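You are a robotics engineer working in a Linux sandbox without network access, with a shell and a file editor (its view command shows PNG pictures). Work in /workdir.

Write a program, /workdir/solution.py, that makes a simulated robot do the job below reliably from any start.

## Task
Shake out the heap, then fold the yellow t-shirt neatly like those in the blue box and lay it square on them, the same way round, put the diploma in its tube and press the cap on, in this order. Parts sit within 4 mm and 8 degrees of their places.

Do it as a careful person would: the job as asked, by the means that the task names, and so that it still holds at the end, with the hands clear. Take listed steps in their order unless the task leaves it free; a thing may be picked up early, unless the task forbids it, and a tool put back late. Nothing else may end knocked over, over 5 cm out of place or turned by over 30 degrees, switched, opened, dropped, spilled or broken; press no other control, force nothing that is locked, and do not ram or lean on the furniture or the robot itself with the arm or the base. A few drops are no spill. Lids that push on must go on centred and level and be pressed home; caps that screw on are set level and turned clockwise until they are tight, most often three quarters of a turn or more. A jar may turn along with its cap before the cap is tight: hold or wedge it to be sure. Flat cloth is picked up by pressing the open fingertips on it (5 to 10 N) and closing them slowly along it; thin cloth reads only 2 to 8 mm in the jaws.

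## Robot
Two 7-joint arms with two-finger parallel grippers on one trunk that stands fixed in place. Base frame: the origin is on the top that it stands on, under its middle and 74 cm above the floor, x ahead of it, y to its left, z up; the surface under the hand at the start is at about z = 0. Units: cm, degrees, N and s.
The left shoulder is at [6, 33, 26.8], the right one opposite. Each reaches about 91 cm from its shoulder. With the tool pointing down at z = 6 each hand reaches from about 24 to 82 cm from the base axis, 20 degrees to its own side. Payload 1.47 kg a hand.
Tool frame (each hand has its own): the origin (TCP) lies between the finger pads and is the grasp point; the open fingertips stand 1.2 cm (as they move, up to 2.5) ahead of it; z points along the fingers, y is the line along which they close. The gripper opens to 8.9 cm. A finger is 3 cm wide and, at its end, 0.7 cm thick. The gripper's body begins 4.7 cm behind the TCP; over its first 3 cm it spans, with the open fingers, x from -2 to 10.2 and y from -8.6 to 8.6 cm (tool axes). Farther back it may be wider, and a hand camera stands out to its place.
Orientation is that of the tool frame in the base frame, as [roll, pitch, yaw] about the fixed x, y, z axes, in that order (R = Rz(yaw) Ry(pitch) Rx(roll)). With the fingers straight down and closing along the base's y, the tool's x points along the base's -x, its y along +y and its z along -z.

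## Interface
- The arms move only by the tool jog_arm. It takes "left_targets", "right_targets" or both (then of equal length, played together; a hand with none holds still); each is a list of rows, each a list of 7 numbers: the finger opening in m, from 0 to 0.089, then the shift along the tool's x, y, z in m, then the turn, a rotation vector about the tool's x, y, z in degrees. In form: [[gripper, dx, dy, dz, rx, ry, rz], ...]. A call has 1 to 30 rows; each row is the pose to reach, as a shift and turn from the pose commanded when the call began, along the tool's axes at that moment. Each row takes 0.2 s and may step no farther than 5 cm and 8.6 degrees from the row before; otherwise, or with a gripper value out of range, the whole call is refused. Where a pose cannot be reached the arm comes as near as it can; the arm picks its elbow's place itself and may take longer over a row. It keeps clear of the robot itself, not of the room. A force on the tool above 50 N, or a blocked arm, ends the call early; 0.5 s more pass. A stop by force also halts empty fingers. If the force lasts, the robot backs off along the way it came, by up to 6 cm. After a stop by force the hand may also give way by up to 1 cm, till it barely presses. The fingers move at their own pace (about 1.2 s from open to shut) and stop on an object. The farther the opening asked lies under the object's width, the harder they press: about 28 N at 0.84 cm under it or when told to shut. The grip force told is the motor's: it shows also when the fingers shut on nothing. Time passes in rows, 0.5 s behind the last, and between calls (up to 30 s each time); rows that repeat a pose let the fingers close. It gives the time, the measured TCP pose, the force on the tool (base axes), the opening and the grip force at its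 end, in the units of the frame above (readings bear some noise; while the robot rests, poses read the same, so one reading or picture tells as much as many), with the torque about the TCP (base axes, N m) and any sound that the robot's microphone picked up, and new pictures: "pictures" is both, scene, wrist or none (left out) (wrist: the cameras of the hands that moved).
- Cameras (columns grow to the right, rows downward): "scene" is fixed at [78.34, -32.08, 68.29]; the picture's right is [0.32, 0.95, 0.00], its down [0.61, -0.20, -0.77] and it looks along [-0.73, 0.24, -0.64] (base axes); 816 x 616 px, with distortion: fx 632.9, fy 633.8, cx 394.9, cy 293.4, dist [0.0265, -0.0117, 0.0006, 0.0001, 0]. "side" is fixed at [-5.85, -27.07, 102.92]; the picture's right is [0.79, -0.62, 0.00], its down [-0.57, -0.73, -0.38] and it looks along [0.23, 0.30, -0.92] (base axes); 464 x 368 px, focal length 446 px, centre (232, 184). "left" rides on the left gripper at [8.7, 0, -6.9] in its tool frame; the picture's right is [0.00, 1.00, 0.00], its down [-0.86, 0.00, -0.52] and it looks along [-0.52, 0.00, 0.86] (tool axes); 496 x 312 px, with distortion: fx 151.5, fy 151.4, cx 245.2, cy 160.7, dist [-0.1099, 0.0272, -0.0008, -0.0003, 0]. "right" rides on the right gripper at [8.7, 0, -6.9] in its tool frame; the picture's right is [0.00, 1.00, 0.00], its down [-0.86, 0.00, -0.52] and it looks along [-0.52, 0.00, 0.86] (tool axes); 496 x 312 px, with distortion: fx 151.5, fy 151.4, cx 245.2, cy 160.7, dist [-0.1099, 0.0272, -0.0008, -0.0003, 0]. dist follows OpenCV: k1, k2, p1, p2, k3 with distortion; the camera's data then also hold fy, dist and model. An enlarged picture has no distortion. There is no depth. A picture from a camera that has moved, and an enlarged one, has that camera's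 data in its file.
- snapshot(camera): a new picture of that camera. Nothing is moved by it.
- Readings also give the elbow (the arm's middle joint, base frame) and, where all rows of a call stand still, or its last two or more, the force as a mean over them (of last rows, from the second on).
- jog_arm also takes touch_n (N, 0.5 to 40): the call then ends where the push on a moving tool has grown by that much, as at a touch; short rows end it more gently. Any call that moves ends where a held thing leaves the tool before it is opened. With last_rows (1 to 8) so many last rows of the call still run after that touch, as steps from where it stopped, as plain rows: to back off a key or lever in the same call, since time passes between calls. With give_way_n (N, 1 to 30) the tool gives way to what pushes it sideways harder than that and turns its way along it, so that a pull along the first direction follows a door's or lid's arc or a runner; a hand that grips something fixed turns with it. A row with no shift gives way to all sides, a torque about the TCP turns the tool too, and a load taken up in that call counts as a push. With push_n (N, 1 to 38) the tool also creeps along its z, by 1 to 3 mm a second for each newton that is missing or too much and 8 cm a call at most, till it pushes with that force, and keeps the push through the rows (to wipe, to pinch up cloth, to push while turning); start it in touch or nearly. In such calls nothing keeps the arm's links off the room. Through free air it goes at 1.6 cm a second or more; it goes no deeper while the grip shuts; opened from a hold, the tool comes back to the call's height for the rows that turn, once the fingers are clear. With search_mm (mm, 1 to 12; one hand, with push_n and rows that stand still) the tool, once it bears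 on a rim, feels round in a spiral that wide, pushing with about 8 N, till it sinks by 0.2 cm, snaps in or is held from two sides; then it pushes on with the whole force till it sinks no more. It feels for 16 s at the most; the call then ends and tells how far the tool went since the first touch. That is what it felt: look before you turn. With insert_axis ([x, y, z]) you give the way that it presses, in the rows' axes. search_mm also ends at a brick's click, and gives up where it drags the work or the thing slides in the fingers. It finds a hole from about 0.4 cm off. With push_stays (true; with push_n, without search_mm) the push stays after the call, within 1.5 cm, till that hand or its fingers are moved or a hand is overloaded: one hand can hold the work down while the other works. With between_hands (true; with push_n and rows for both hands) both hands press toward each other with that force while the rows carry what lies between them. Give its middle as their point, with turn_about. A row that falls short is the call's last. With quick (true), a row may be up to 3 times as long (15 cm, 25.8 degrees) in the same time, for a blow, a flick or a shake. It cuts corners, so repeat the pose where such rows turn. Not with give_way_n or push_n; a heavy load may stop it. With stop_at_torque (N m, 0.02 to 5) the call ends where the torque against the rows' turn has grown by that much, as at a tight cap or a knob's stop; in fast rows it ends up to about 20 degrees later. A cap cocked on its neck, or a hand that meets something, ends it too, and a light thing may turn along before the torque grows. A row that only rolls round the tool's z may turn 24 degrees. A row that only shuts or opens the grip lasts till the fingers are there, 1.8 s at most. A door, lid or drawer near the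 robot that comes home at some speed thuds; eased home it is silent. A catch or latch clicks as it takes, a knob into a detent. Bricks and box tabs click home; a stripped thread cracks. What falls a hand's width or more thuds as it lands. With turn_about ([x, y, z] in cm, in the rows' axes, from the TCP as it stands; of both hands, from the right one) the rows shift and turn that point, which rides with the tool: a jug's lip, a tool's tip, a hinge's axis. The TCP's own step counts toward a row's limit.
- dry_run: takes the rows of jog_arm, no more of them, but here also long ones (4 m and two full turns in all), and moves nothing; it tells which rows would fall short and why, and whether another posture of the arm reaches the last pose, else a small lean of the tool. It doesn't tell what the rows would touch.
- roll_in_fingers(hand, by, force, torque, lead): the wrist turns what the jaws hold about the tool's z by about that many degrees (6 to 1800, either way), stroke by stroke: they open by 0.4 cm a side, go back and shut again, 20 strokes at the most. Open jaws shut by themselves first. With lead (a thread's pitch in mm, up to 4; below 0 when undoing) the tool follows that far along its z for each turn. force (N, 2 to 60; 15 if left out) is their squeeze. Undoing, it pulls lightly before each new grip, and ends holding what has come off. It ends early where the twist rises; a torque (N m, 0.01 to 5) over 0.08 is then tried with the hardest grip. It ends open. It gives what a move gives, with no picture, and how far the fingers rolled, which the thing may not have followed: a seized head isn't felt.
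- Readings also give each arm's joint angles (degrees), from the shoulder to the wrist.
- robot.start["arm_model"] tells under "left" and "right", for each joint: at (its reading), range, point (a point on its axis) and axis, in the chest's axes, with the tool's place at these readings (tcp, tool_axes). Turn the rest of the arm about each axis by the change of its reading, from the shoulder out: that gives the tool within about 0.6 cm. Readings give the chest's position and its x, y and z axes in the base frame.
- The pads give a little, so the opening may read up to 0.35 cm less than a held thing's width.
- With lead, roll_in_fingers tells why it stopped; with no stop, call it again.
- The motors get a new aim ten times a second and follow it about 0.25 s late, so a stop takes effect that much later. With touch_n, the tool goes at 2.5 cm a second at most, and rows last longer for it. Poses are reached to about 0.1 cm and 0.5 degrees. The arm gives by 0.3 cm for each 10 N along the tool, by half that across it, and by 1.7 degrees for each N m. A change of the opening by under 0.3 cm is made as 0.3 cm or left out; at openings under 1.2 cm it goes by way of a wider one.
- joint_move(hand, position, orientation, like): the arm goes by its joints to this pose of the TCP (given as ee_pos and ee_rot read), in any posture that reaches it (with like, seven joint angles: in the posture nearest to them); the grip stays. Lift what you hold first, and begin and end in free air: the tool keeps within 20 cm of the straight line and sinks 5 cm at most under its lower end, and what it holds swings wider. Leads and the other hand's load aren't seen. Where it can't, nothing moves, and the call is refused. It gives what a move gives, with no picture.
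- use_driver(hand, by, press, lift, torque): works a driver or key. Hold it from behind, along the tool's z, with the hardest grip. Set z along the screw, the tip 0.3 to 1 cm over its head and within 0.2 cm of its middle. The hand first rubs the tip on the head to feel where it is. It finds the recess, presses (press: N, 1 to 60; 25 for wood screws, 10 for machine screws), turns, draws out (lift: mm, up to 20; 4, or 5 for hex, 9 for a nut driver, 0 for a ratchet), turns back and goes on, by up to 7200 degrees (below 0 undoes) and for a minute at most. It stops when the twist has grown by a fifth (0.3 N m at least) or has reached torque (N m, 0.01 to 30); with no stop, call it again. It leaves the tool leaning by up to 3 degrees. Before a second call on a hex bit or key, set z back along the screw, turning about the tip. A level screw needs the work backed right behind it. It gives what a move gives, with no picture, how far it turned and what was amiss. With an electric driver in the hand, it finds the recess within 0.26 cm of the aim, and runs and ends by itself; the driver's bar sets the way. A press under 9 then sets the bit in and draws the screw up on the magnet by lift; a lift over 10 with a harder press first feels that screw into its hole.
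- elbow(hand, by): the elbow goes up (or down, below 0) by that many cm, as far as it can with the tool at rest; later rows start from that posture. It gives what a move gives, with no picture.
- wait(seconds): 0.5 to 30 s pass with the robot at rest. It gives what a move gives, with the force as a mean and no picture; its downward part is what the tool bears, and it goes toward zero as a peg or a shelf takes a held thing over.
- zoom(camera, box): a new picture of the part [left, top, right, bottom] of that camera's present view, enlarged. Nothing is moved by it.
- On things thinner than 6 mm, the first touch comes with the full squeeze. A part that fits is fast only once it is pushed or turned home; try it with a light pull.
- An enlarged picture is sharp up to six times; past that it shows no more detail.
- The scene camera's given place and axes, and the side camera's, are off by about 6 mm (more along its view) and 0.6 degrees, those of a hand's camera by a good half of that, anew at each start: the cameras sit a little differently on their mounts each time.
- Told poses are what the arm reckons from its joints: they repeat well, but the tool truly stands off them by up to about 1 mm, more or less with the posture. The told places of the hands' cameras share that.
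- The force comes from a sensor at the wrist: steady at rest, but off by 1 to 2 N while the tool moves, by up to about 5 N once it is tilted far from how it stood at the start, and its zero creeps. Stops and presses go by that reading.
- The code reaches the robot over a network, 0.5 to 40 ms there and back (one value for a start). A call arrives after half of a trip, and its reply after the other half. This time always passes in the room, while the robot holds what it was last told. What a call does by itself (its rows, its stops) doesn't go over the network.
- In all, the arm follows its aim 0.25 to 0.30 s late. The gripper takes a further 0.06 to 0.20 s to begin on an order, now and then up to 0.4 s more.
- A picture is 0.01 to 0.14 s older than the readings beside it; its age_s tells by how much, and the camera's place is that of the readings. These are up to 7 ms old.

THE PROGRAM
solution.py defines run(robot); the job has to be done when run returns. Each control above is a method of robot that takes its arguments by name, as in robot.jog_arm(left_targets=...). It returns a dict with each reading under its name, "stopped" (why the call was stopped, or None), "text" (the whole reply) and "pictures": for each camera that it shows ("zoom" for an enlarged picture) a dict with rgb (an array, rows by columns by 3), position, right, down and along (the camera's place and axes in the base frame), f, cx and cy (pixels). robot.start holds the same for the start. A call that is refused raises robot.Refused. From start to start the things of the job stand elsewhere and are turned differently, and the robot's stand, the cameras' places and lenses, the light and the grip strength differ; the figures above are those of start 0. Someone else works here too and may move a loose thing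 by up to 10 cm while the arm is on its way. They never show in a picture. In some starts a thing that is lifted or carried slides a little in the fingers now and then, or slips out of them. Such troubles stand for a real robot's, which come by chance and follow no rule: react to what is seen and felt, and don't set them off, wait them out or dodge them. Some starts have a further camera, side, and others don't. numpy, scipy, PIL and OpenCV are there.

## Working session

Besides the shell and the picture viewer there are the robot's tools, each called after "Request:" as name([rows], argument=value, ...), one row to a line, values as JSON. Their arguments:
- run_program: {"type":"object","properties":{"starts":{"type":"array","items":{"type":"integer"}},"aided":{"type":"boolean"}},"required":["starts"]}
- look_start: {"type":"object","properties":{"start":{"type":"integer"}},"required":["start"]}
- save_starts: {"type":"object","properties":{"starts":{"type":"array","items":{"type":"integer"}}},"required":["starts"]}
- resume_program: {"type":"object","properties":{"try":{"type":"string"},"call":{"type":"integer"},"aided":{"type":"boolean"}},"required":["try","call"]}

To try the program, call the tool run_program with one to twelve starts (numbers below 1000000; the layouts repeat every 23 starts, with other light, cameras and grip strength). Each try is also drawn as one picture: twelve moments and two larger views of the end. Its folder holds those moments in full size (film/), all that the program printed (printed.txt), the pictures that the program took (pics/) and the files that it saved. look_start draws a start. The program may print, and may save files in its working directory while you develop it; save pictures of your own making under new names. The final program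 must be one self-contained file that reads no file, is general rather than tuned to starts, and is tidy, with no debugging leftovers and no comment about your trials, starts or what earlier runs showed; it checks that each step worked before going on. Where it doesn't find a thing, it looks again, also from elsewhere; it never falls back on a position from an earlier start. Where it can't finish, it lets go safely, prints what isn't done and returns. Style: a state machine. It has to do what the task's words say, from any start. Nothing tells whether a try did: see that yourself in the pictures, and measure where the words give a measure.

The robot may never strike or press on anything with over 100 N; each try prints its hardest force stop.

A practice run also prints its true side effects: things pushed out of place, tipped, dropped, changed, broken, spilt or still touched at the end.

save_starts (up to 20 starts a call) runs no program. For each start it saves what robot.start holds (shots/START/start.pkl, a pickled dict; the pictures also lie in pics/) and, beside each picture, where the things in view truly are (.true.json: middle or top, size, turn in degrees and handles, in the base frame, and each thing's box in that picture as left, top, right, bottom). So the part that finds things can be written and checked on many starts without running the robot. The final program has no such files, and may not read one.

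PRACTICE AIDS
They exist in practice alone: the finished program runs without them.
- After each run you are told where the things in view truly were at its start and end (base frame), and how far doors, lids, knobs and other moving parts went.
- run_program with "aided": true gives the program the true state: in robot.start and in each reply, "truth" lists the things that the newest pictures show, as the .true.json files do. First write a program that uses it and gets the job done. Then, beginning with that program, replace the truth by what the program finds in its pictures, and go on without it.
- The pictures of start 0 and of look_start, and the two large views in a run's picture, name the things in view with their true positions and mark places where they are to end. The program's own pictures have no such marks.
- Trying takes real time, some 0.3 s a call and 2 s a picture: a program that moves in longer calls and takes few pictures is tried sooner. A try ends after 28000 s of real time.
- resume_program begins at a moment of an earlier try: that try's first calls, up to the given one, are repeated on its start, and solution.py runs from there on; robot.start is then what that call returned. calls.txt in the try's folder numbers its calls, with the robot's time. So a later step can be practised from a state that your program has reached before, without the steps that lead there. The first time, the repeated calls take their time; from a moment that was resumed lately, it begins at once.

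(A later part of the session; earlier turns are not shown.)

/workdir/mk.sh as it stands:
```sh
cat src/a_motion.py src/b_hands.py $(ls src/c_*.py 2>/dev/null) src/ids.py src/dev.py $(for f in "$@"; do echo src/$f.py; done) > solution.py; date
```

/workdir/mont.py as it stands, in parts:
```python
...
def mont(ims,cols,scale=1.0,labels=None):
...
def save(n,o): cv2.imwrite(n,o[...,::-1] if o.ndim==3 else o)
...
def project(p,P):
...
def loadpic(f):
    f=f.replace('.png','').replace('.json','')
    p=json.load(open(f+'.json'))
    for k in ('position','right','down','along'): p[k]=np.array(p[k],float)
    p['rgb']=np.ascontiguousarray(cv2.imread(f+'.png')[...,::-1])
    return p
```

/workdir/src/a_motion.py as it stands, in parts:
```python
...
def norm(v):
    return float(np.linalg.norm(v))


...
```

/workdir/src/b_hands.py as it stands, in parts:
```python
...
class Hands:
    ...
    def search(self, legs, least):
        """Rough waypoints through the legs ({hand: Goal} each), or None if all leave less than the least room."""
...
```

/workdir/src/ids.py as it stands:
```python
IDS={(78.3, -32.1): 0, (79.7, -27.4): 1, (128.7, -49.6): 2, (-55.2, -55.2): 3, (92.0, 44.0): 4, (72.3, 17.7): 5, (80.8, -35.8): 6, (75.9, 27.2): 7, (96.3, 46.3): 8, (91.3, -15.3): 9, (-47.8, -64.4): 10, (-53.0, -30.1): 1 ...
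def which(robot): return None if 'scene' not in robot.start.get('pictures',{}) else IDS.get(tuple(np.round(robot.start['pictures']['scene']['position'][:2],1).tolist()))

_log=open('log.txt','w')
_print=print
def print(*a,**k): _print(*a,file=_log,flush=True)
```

```bash
cd /workdir && grep -n "path = \[(0, 4\|(20, 4" src/old_job*.py | cut -c1-200; python - <<'EOF'
from mont import *
L=[(25,3),(26,3),(27,3),(28,3),(28,4),(29,3),(31,3),(32,3),(33,3),(33,10)]
save('v/a.png',mont([cv2.resize(cv2.imread(f'runs/019_start{k}/dbg_{i:02d}.png')[...,::-1],(360,360),interpolation=cv2.INTER_AREA) for k,i in L],5,1,[f'{k} {i}' for k,i in L]))
EOF
cat crop.py fake2.py ft.sh | cut -c1-220
```

```text
src/old_job2.py:254:            path = [(20, 43, 0), (28, 43, 0), (first + 1, 41, 10), (first, 36, 15), (first - 6, 33, 20),
src/old_job3.py:273:            path = [(20, 43, 0), (28, 43, 0), (first + 1, 41, 10), (first, 36, 15), (first - 6, 33, 20),
src/old_job4.py:278:            path = [(20, 43, 0), (28, 43, 0), (first + 1, 41, 10), (first, 36, 15), (first - 6, 33, 20),
src/old_job5.py:304:            path = [(0, 43, 0), (8, 43, 0), (20, 41, 10), (19, 36, 15), (13, 33, 20), (-1, 20.5, 15), (-14, 5, 0), (-18, 1, 0)]
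# crop.py run cols 'start:index:x,y,z:halfsize' ...  (scene pictures around a point)
import sys,glob
from mont import *
run,cols=sys.argv[1],int(sys.argv[2]);ims=[];lab=[]
for a in sys.argv[3:]:
    ks,idx,P,h=a.split(':');P=np.array(eval(P),float)
    for k in ks.split(','):
      for i in idx.split(','):
        f=sorted(glob.glob(f'runs/{run}_start{k}/pics/*_scene.png'))[int(i)];p=loadpic(f);uv=project(p,P[None])[0];r=float(h)*p['f']/np.linalg.norm(P-p['position']);W=min(450,1800//cols)
        M=np.array([[W/2/r,0,W/2-uv[0]*W/2/r],[0,W/2/r,W/2-uv[1]*W/2/r]]);ims.append(cv2.convertScaleAbs(cv2.warpAffine(p['rgb'],M,(W,W),flags=cv2.INTER_CUBIC),alpha=1.3));lab.append(k+' '+f[-13:-10])
save('v/a.png',mont(ims,cols,1,lab))
# offline stand-in that replays the pictures of a real run; usage: fake2.py run start...
import sys,pickle,builtins,numpy as np,cv2,os,traceback,glob,json
src=open('fake.py').read().split('for k in sys.argv')[0];exec(src)
os.makedirs('/tmp/f',exist_ok=True);os.chdir('/tmp/f');sys.path.insert(0,'/workdir')
from mont import loadpic
J=G['Job'];RUN=sys.argv[1]
class F2(Fake):
    def __init__(s,k,d):
        Fake.__init__(s,k);Z=[loadpic(f) for f in sorted(glob.glob(f'/workdir/runs/{RUN}_start{d}/pics/*zoom.png'))]
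        s.shirt=[z for z in Z if z['position'][2]>49];s.pile=[z for z in Z if z['position'][0]<-8];s.round=[z for z in Z if z['position'][0]>0 and 42<z['position'][2]<46]
        s.scene=loadpic(sorted(glob.glob(f'/workdir/runs/{RUN}_start{d}/pics/*scene.png'))[1]);s.n=0;s.m=0
    def snapshot(s,camera): return {'pictures':{camera:s.scene}}
    def reply(s,extra=''):
        d=Fake.reply(s,extra)
        for h in s.a:
            w=d[h+'_width'];d[h+'_width']=2.65 if abs(w-1.9)<.01 else 4.36 if abs(w-3.4)<.01 else max(.4,w)
        return d
    def jog_arm(s,**kw):
        G['THINGS']=job[0].hands.things
        if kw.get('touch_n') and 'left_targets' in kw:
            for h in('left','right'): kw[h+'_targets']=kw[h+'_targets'][:max(1,len(kw[h+'_targets'])-5)]
            return {**Fake.jog_arm(s,**kw),'stopped':'as was asked'}
        return Fake.jog_arm(s,**kw)
job=[0]
def enlarge(s,middle,reach):
    r=s.robot;names=[x.name for x in traceback.extract_stack()]
    if 'see_pile' in names: return r.pile[-('check_stack' in names)]
    if 'find_round_things' in names or 'check_cap' in names: return r.round[0]
    if 'see_shirt' in names: r.n=min(r.n+1,len(r.shirt)-1)
    return r.shirt[r.n]
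J.enlarge=enlarge
loc=J.locate
def locate(s,thing):
    f=G['find_round'];G['find_round']=lambda c,t:s.found[t]
    try: return loc(s,thing)
    finally: G['find_round']=f
J.locate=locate
cc=J.check_cap
def check_cap(s):
    f=G['find_round'];G['find_round']=lambda c,t:s.found[t]
    try: return cc(s)
    finally: G['find_round']=f
J.cap_height=lambda s:.8
i0=J.__init__
def init(s,r): i0(s,r);job[0]=s
J.__init__=init
for a in sys.argv[2:]:
    k=int(a);builtins.print('---',a);G['run'](F2(k,k))
sh mk.sh d_job dev2 >/dev/null
export OMP_NUM_THREADS=1 OPENBLAS_NUM_THREADS=1
python fake2.py $1 $2 > /tmp/o1.txt & python fake2.py $1 $3 > /tmp/o2.txt; wait
cat /tmp/o1.txt /tmp/o2.txt > /tmp/o.txt
python - <<'F'
import re
for part in open('/tmp/o.txt').read().split('--- ')[1:]:
    L=part.split('\n');out=[]
    for l in L:
        m=re.search(r'<(\d+) ([-\d.]+)>',l);w=[x for x in re.findall(r'!!(\w+=[-\d.]+)',l) if float(x.split('=')[1])<1.0]
        if (m and (int(m[1]) or float(m[2])<1.7)) or w: out.append(f"{l.split('.')[0][1:]}:{l.split()[1]}{m[0] if m else ''}{','.join(w)}")
        if l.startswith('EXC'): out.append(l[:150])
    print(L[0],re.findall(r'\n\[(\S+)\]',part)[-1],'el',part.count('ELBOW'),*out)
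F
```

View /workdir/v/a.png

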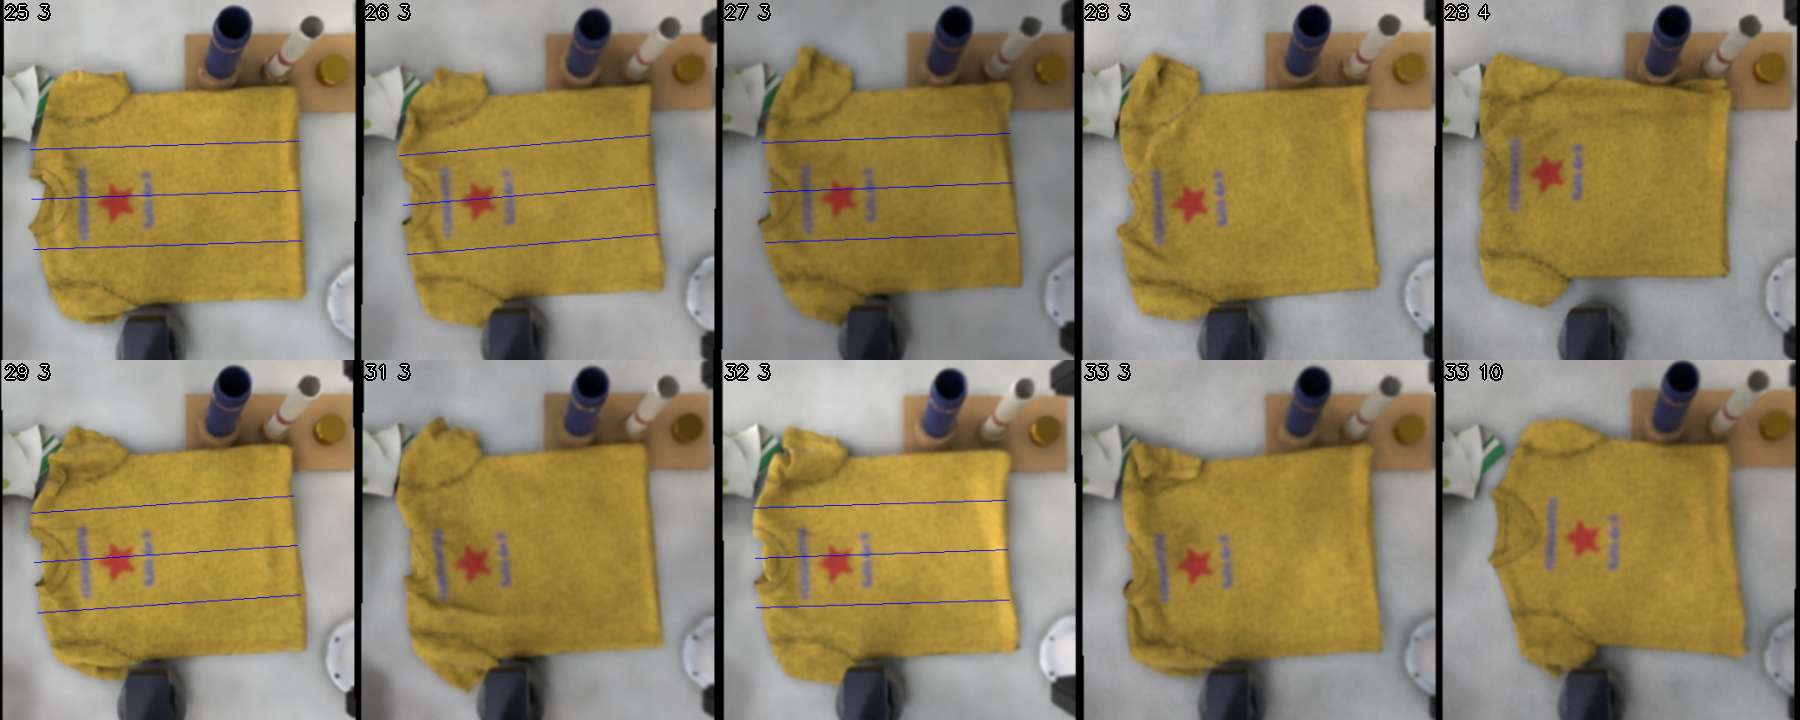

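```bash
cd /workdir && ls runs/019_start33 | head -30 | tr '\n' ' '; sed -n 60,63p runs/019_start33/calls.txt | cut -c1-300; cat src/ids.py | cut -c1-330 | tail -5; cat fake.py | cut -c1-260; sed -n '/STATE fold_near/,/STATE measure/p' runs/019_start27/log.txt | cut -c1-200 | head -30
```

```text
calls.txt dbg_01.png dbg_02.png dbg_03.png dbg_04.png dbg_05.png dbg_06.png dbg_07.png dbg_08.png dbg_09.png dbg_10.png dbg_11.png dbg_12.png dbg_13.png dbg_14.png film film.png log.txt pics printed.txt solution.py 60 173.0 s jog_arm
61 183.7 s jog_arm
62 189.7 s jog_arm
63 191.5 s elbow
def which(robot): return None if 'scene' not in robot.start.get('pictures',{}) else IDS.get(tuple(np.round(robot.start['pictures']['scene']['position'][:2],1).tolist()))

_log=open('log.txt','w')
_print=print
def print(*a,**k): _print(*a,file=_log,flush=True)
import sys,pickle,builtins,numpy as np
from scipy.spatial.transform import Rotation
import runpy
S=runpy.run_path('solution.py');G=S['run'].__globals__;G['print']=builtins.print
class Fake:
    class Refused(Exception):pass
    def __init__(s,k):
        s.start=pickle.load(open(f'/workdir/shots/{k}/start.pkl','rb'));s.t=0
        s.a={h:G['Arm'](s.start,h) for h in G['HANDS']};s.q={h:np.radians([s.start[h+'_joint angles']]) for h in s.a};s.w={h:8.9 for h in s.a}
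    def reply(s,extra=''):
        d={'stopped':None,'clock':s.t,'extra':extra,'text':''}
        for h in s.a:
            p,R=s.a[h].forward(s.q[h])[:2]
            d.update({h+'_ee_pos':p[0].tolist(),h+'_ee_rot':Rotation.from_matrix(R[0]).as_euler('xyz',degrees=True).tolist(),h+'_force':np.degrees(s.q[h][0]).round().astype(int).tolist(),h+'_width':s.w[h],h+'_grasp_force':0,h+'_joint angles':np.degrees(s.q[h][
        return d
    def jog_arm(s,left_targets=None,right_targets=None,**kw):
        T={h:t for h,t in(('left',left_targets),('right',right_targets)) if t}
        P={h:s.a[h].forward(s.q[h])[:2] for h in T};worst={}
        for i in range(len(next(iter(T.values())))):
            s.t+=.2
            for h in T:
                r=np.array(T[h][i]);p,R=P[h];s.w[h]=r[0]*100
                s.q[h],e=s.a[h].follow(s.q[h],p+R@r[1:4]*100,R@Rotation.from_rotvec(r[4:],degrees=True).as_matrix(),3)
                worst['miss'+h[0]]=min(worst.get('miss'+h[0],99),2.3-e[0])
            B={h:s.a[h].balls(s.q[h],s.w[h]) for h in s.a}
            for h in T: worst[h]=min(worst.get(h,99),G['clearance'](B[h],G['THINGS']).min())
            worst['arms']=min(worst.get('arms',99),G['gaps'](B['left'],G['RADII'],B['right'],G['RADII'])[0])
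        s.t+=.5
        return s.reply(' '.join(f'!!{k}={v:.1f}' for k,v in worst.items() if v<2))
    def joint_move(s,hand,position,orientation,like):
        s.q[hand]=np.radians([like]);s.t+=4;return s.reply()
    def elbow(s,hand,by):
        s.q[hand]=s.a[hand].elbow_up(s.q[hand])[0];s.t+=1.3;return s.reply('ELBOW')
    def snapshot(s,camera): return {'pictures':{camera:None}}
    def zoom(s,**k): return {'pictures':{'zoom':None}}
    def wait(s,seconds): return s.reply()
for k in sys.argv[1:]:
    builtins.print('---',k);G['run'](Fake(int(k)))
STATE fold_near_side
[136.1|1565] pinch l:[43.9,22.0,28.5] [30,11,-3] F[-0.1,-0.1,0.0] w2.48 <0 2.2>  
[139.1|1570] pinch l:[32.9,17.7,22.2] [-16,18,-11] F[-0.3,-0.1,0.2] w4.96 r:[22.3,-14.1,28.5] [92,7,-8] F[0.1,-0.3,-0.2] w4.96  stopped in row 9 (left hand): the arm was blocked 
EXC fold_near_side: stopped in row 9 (left hand): the arm was blocked; the commanded pose is now the measured one
[142.2|1574] open_up l:[32.9,17.7,22.2] [-16,18,-11] F[-0.2,0.0,0.2] w7.47 r:[22.3,-14.1,28.5] [92,7,-8] F[0.1,-0.2,-0.2] w7.44   
[144.7|1579] look l:[44.0,22.0,28.5] [-30,14,-8] F[-0.1,-0.1,0.1] w7.47 r:[24.0,-10.1,40.2] [90,0,-15] F[-0.1,0.1,0.0] w8.84 <0 3.2>  
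[148.4|1589] limber_up l:[44.0,22.0,28.0] [-30,0,0] F[-0.4,-0.2,-0.1] w7.47   
[150.2|1592] limber_up r:[30.0,-20.0,32.0] [30,0,0] F[-0.4,-0.1,-0.4] w8.84   
STATE assess
[152.7|1597] look r:[24.0,-10.0,40.2] [90,0,-15] F[0.2,0.2,-0.2] w8.84 <0 3.3>  
   SHOW [3.2, 21.1, 94.9, 41.3, -1.0, -13.8] 9.0/19.1 8.9/21.1 8.5/16.0 8.6/16.0 7.5/15.9
STATE fold_near_side
[157.7|1620] pinch l:[16.8,13.7,1.1] [-85,1,-14] F[-0.1,-0.1,0.2] w4.96 r:[19.5,-20.4,1.1] [95,0,19] F[-0.2,0.0,-0.1] w4.96 <0 2.3>  
[162.2|1701] pinch l:[16.9,13.8,0.6] [-85,1,-14] F[0.4,-0.8,6.1] w0.48 r:[19.6,-20.5,0.7] [95,0,19] F[0.5,0.5,6.3] w0.41   
[164.8|1746] fold_side l:[29.5,15.4,14.6] [-85,1,-13] F[0.2,-0.8,0.0] w0.48 r:[32.6,-19.6,14.2] [95,0,0] F[0.0,0.5,-0.5] w0.41   
[168.1|1823] lay l:[15.9,14.2,1.8] [-85,-19,-14] F[0.1,-0.7,0.3] w0.48 r:[18.8,-20.8,1.8] [95,-2,19] F[0.4,0.4,0.1] w0.41   
[169.3|1848] lay l:[15.9,14.1,1.8] [-85,-19,-14] F[-0.1,0.1,0.4] w2.48 r:[18.8,-20.8,1.8] [95,-2,19] F[-0.2,-0.3,0.0] w2.52   
[171.8|1863] lay l:[13.8,14.0,6.5] [-85,-17,-26] F[-0.1,-0.1,0.1] w2.48 r:[16.8,-20.9,5.9] [95,-1,20] F[-0.3,-0.1,-0.1] w2.52   
STATE assess
[174.9|1868] look l:[44.0,22.2,28.7] [-90,12,-12] F[-0.2,-0.3,0.0] w2.48 r:[24.0,-10.1,40.2] [90,0,-15] F[-0.1,0.1,-0.4] w8.88 <0 2.5>  
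   SHOW [1.1, 21.0, 94.1, 42.5, -1.0, -13.7] 9.2/7.6 9.0/7.5 9.0/7.6 8.6/7.6 7.7/7.8
STATE measure_pile
```

```bash
cd /workdir && python - <<'EOF'
from mont import *
import glob
ims=[];lab=[]
for k in (25,26,27,28,29,31,32,33):
    f=sorted(glob.glob(f'runs/019_start{k}/dbg*'))[-1];i=cv2.imread(f)[...,::-1];H=i.shape[0]
    ims.append(cv2.resize(i[int(.25*H):int(.8*H)],None,fx=1.06,fy=1.06,interpolation=cv2.INTER_CUBIC));lab.append(str(k))
save('v/a.png',mont(ims,4,1,lab))
EOF
for k in 25 26 27 28 29 31 32 33; do echo -n "$k "; awk '/^STATE (spread|fold|stack)/{printf "| %s ",substr($2,1,8);f=1} /^STATE (assess|check|shake)/{f=0} f&&/ pinch /{s="";for(i=1;i<=NF;i++) if($i~/^w0\./) s=s substr($i,3) "/"; if(s!="") printf "%s ",s}' runs/019_start$k/log.txt | tail -c 230; echo; done
```

```text
25 | spread .39/.39/ | fold_far .39/.39/ | fold_nea .45/.39/ | stack .69/.72/ 
26 | spread .40/.40/ | fold_far .32/.36/ .40/ | fold_nea .49/.40/ | stack .65/.59/ 
27 | spread .44/.37/ | fold_far .41/.48/ | fold_nea | fold_nea .48/.41/ | stack .78/.78/ 
28 | spread .33/.33/ | spread .36/.20/ | spread .40/.29/ | fold_far .40/.40/ | fold_nea .52/.52/ | stack .75/.81/ 
29 | spread .35/.35/ | fold_far .35/.35/ | fold_nea .35/.35/ | stack .70/.70/ 
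31 | spread .36/.32/ | spread .40/.00/ .00/ .08/ | fold_far .44/.44/ | fold_nea .40/.36/ | stack .72/.72/ 
32 | spread .31/.31/ | fold_far .43/.43/ | fold_nea .43/.40/ | stack .81/.71/ 
33 | spread .49/.38/ | spread .49/ | spread .53/.21/ | spread .35/.63/ | spread .38/.38/ | fold_far .45/.38/ | fold_nea .49/.66/ | stack .53/.77/ 
```

View /workdir/v/a.png

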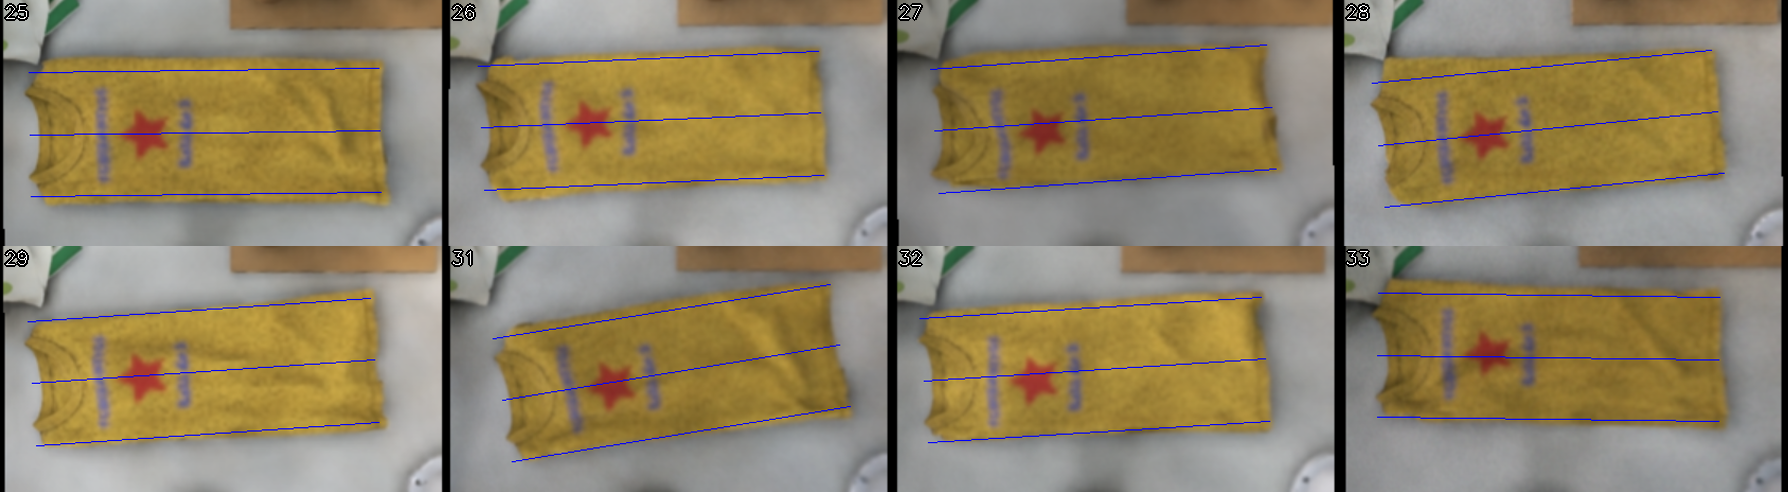

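```bash
cd /workdir && python - <<'EOF'
from mont import *
import glob,re
ims=[];lab=[]
for k in (27,31,26):
    S=sorted(glob.glob(f'runs/019_start{k}/pics/*_scene.png'));R=sorted(glob.glob(f'runs/019_start{k}/pics/*_right.png'))
    print(k,loadpic(S[0])['position'],re.search('pile .*',open(f'runs/019_start{k}/log.txt').read())[0])
    for f,P in zip(S[-4:-1],[(22,0,14),(-20,-5,16),(-24,-16,8)]):
        P=np.array(P,float);p=loadpic(f);uv=project(p,P[None])[0];r=20*p['f']/np.linalg.norm(P-p['position']);W=300
        M=np.array([[W/2/r,0,W/2-uv[0]*W/2/r],[0,W/2/r,W/2-uv[1]*W/2/r]]);ims.append(cv2.convertScaleAbs(cv2.warpAffine(p['rgb'],M,(W,W),flags=cv2.INTER_CUBIC),alpha=1.3));lab.append(str(k))
        g=[x for x in R if x>f][0];i=loadpic(g)['rgb'];ims.append(cv2.convertScaleAbs(cv2.resize(i[:,92:404],(W,W)),alpha=1.3));lab.append('')
save('v/a.png',mont(ims,6,1,lab))
EOF
sed -n '/STATE stack/,/STATE check_stack/p' runs/019_start31/log.txt | cut -c1-190
```

```text
27 [-58.45 -52.56 110.3 ] pile -22.8 -15.0 112.6 16.8 20.8 -0.2 -3.1
31 [127.2  -55.69 123.67] pile -26.5 -19.3 91.1 17.0 20.9 -0.2 -3.1
26 [103.97 -41.78  90.37] pile -23.3 -18.2 82.8 16.8 20.8 -0.2 -3.1
STATE stack
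[194.3|2264] look r:[-20.0,-16.3,30.7] [150,19,-11] F[-0.3,-0.9,1.4] w8.84 <0 2.6>  
[197.7|2273] look r:[24.1,-10.1,40.1] [90,0,-15] F[0.7,-0.1,0.7] w8.84   
[201.6|2287] pinch r:[24.0,-10.1,40.2] [90,0,-15] F[0.3,-0.7,1.0] w8.84 <0 2.5>  
[205.7|2298] pinch l:[27.8,-4.5,1.7] [9,18,3] F[0.0,-0.1,-0.2] w6.96 r:[17.5,-5.8,1.3] [189,-5,-1] F[0.3,0.1,0.3] w7.04   
[210.6|2438] pinch l:[27.5,-4.7,0.9] [9,18,4] F[-0.1,-0.5,7.9] w0.72 MISS0.9 r:[17.7,-5.7,0.6] [188,-5,-1] F[-0.1,0.0,7.3] w0.72   
[213.4|2515] stack l:[27.4,-2.5,22.8] [9,30,4] F[-2.2,-0.8,-0.1] w0.72 r:[17.2,-4.0,23.6] [188,-15,-2] F[2.9,0.6,-1.4] w0.68   
[219.0|2616] stack l:[-21.5,-7.2,26.4] [1,59,-16] F[-3.9,-0.7,-0.1] w0.68 r:[-31.8,-7.5,26.4] [181,-16,0] F[4.4,0.7,-0.6] w0.68   
[223.8|2691] lay l:[-21.1,-25.9,8.0] [17,43,7] F[-3.2,-0.2,-0.7] w0.68 MISS1.8 r:[-31.7,-26.5,7.4] [181,-14,-38] F[3.9,-0.5,1.5] w0.68 MISS1.3   
[224.5|2704] lay l:[-21.1,-26.0,7.9] [17,43,7] F[-2.9,-0.7,-0.7] w0.68 MISS1.6 r:[-31.5,-27.1,7.1] [181,-14,-39] F[3.6,-0.8,1.6] w0.68   
[225.9|2730] lay l:[-21.0,-26.1,7.9] [18,43,7] F[0.1,-0.1,-0.3] w2.96 r:[-31.6,-27.0,7.1] [181,-14,-39] F[0.3,-1.2,1.0] w2.96   
[227.6|2749] lay l:[-18.8,-29.9,11.3] [21,45,22] F[0.0,-0.1,0.1] w2.96 r:[-31.4,-31.1,11.7] [181,-14,-40] F[0.8,-1.5,1.1] w2.96   
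STATE check_stack
```

View /workdir/v/a.png

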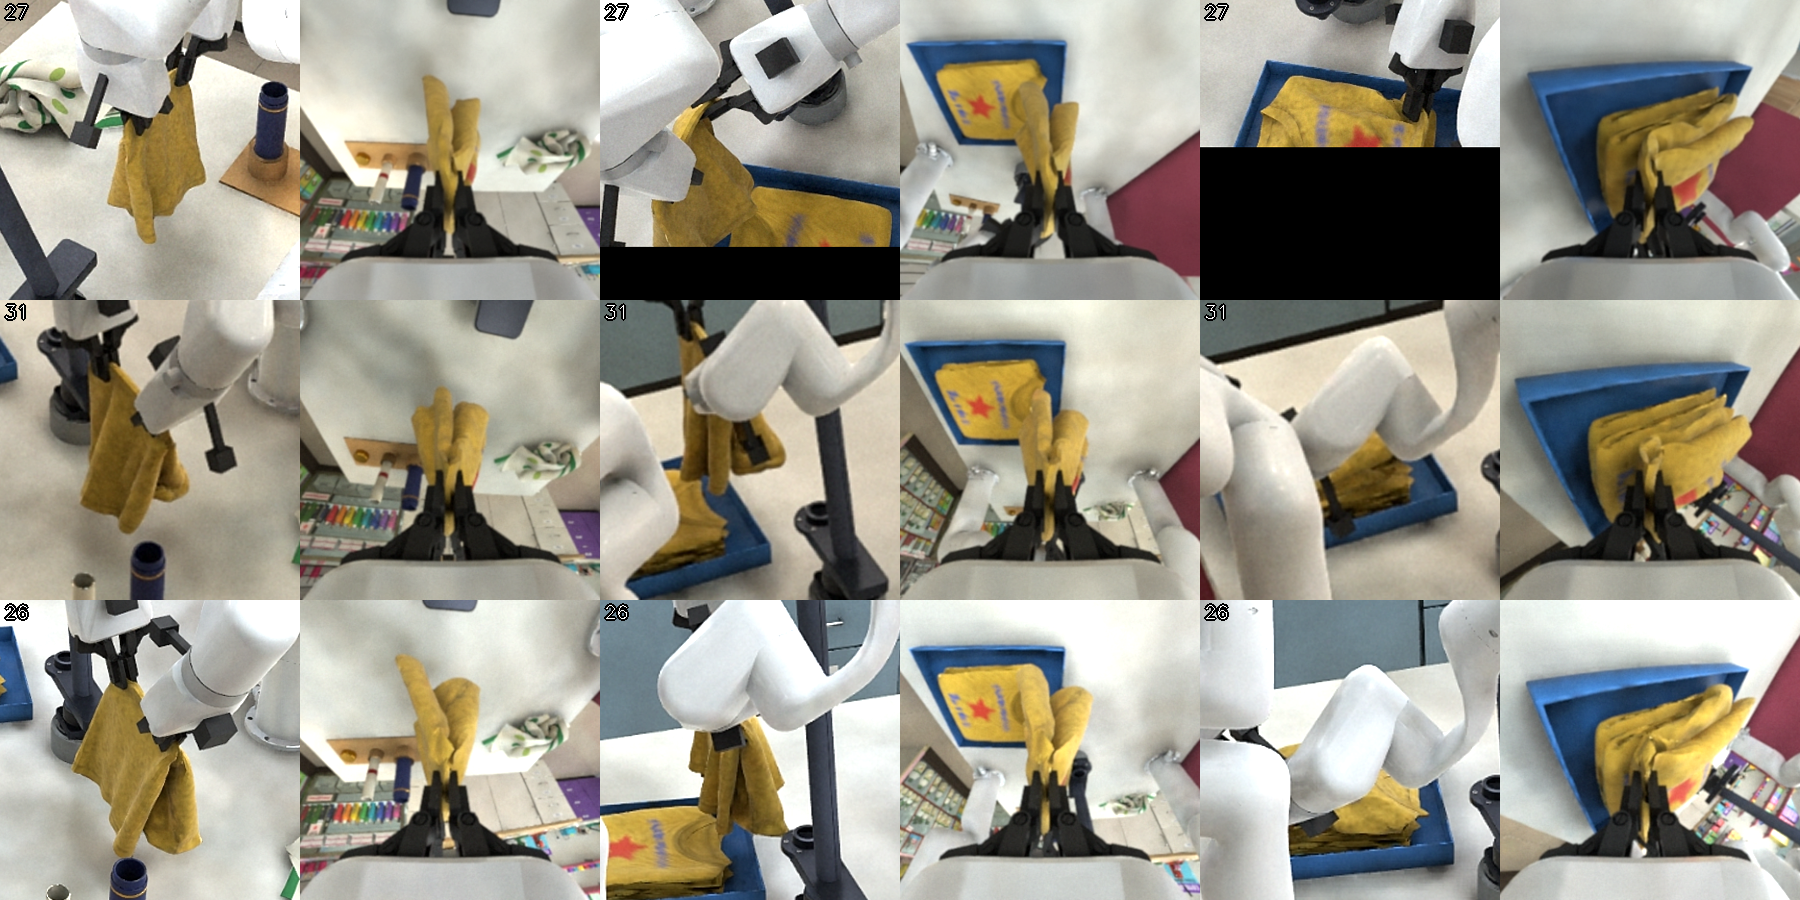

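```bash
cd /workdir && grep -n "width / 2 -\|inset" src/old_job*.py | cut -c1-170; for r in 010 011 012 013 014 015 016; do d=$(ls -d runs/${r}_* 2>/dev/null| head -1); [ -n "$d" ] && grep -h "^VAR=" $d/solution.py | cut -c1-260; done; for k in 25 26 27 28 29 32 33; do echo -n "$k "; sed -n '/STATE stack/,/STATE check_stack/p' runs/019_start$k/log.txt | grep " lay " | head -1 | cut -c13-170; done
```

```text
src/old_job2.py:321:            held[hand] = width / 2 - 2.5 - 1.2 * bool(slants[hand])
src/old_job3.py:323:        half, hang, end = width / 2 - 3, FOLDED[1] + 0.5 - opening / 2, (opening - FOLDED[1]) / 2 - 0.5
src/old_job5.py:358:        half, hang, end = width / 2 - 3.2, WAIST_FOLD - bite / 2, (bite - WAIST_FOLD) / 2 - 0.6
VAR={'shoulder':[12,13.5],'hem_spare':[0.5],'sleeve':[29,31.5,34],'side_open':[3.5],'hands':[1,1,1,2,2,2],
VAR={'spin':[-90,90,90,-90,90,90,-90,90,90,90,-90,90],'first':[38,40],'wipe':[3.5,3.5,1.0],'hem_slant':[-45,-45,0,0],'cuff_slant':[20,-27],
VAR={'angles':[[93],[93],[86],[93],[66],[86],[66]],'shut':[_F,_S,_S,_F],'square':[0,1,1],'opening':[4,5.5],'height':[14.5],'shift':[0.5],'excess':[.5,.5,.5,2,2,2],'tilt':[35,35,10,10],'wipe':[3,3,1],'push':[6,6,6,6,6,6,9,9,9,9,9,9],
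VAR={'angles':[[93]],'shut':[_S],'choose':[1,0,0,0,1,0,0,0,0,0,0,0],'hem':[(1.2,3.6),(.5,3.4),(1.2,3),(.5,3.4),(1.2,3.6),(.2,3),(.2,3),(1.2,3.6),(.5,3.4),(1.2,3),(1,3),(1.2,3.6)],'line':[9.2,9.2,8.7],'opening':[4],'excess':[(1,0),(1,1),(2,1),(2,2)],'path':[_A,
VAR={'bite':[7,7,8.5,8.5],'drag':[1,1,1,1,1,1,2.5,2.5,2.5,2.5,2.5,2.5],'lean':[8,25],'roll':[40,20,0],'less':[0,12,12,0,12],'off':[130,130,130,160,160,160]}
25  lay l:[-17.6,-19.8,10.6] [31,47,7] F[-0.9,-0.4,1.0] w0.63 r:[-28.4,-24.0,10.0] [201,-3,-33] F[1.9,0.8,0.5] w0.69   
26  lay l:[-19.1,-27.0,7.2] [-147,50,14] F[-2.1,1.2,0.5] w0.52 r:[-29.4,-25.6,6.6] [173,-20,-38] F[1.9,-0.1,0.9] w0.56   
27  lay l:[-16.6,-16.8,10.4] [43,47,3] F[-1.8,-1.0,-0.6] w0.67 r:[-25.8,-20.7,10.1] [203,-2,-33] F[1.4,1.0,-0.2] w0.70   
28  lay l:[-16.4,-24.7,7.0] [39,50,13] F[-2.0,0.1,0.3] w0.72 r:[-26.2,-28.1,6.6] [199,-4,-35] F[1.5,0.6,0.9] w0.75   
29  lay l:[-23.0,-25.4,7.0] [32,47,4] F[-1.4,1.2,-0.9] w0.67 r:[-32.8,-24.1,6.6] [172,-20,-38] F[0.9,-0.5,0.3] w0.67   
32  lay l:[-19.6,-24.0,7.2] [31,51,10] F[-1.6,1.2,0.9] w0.71 r:[-29.6,-22.4,6.6] [171,-21,-37] F[1.7,-0.2,0.3] w0.68   
33  lay l:[-22.9,-21.5,7.1] [39,49,0] F[-0.6,0.1,1.3] w0.49 r:[-33.3,-21.4,6.7] [180,-16,-40] F[1.5,0.2,0.5] w0.73   
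```

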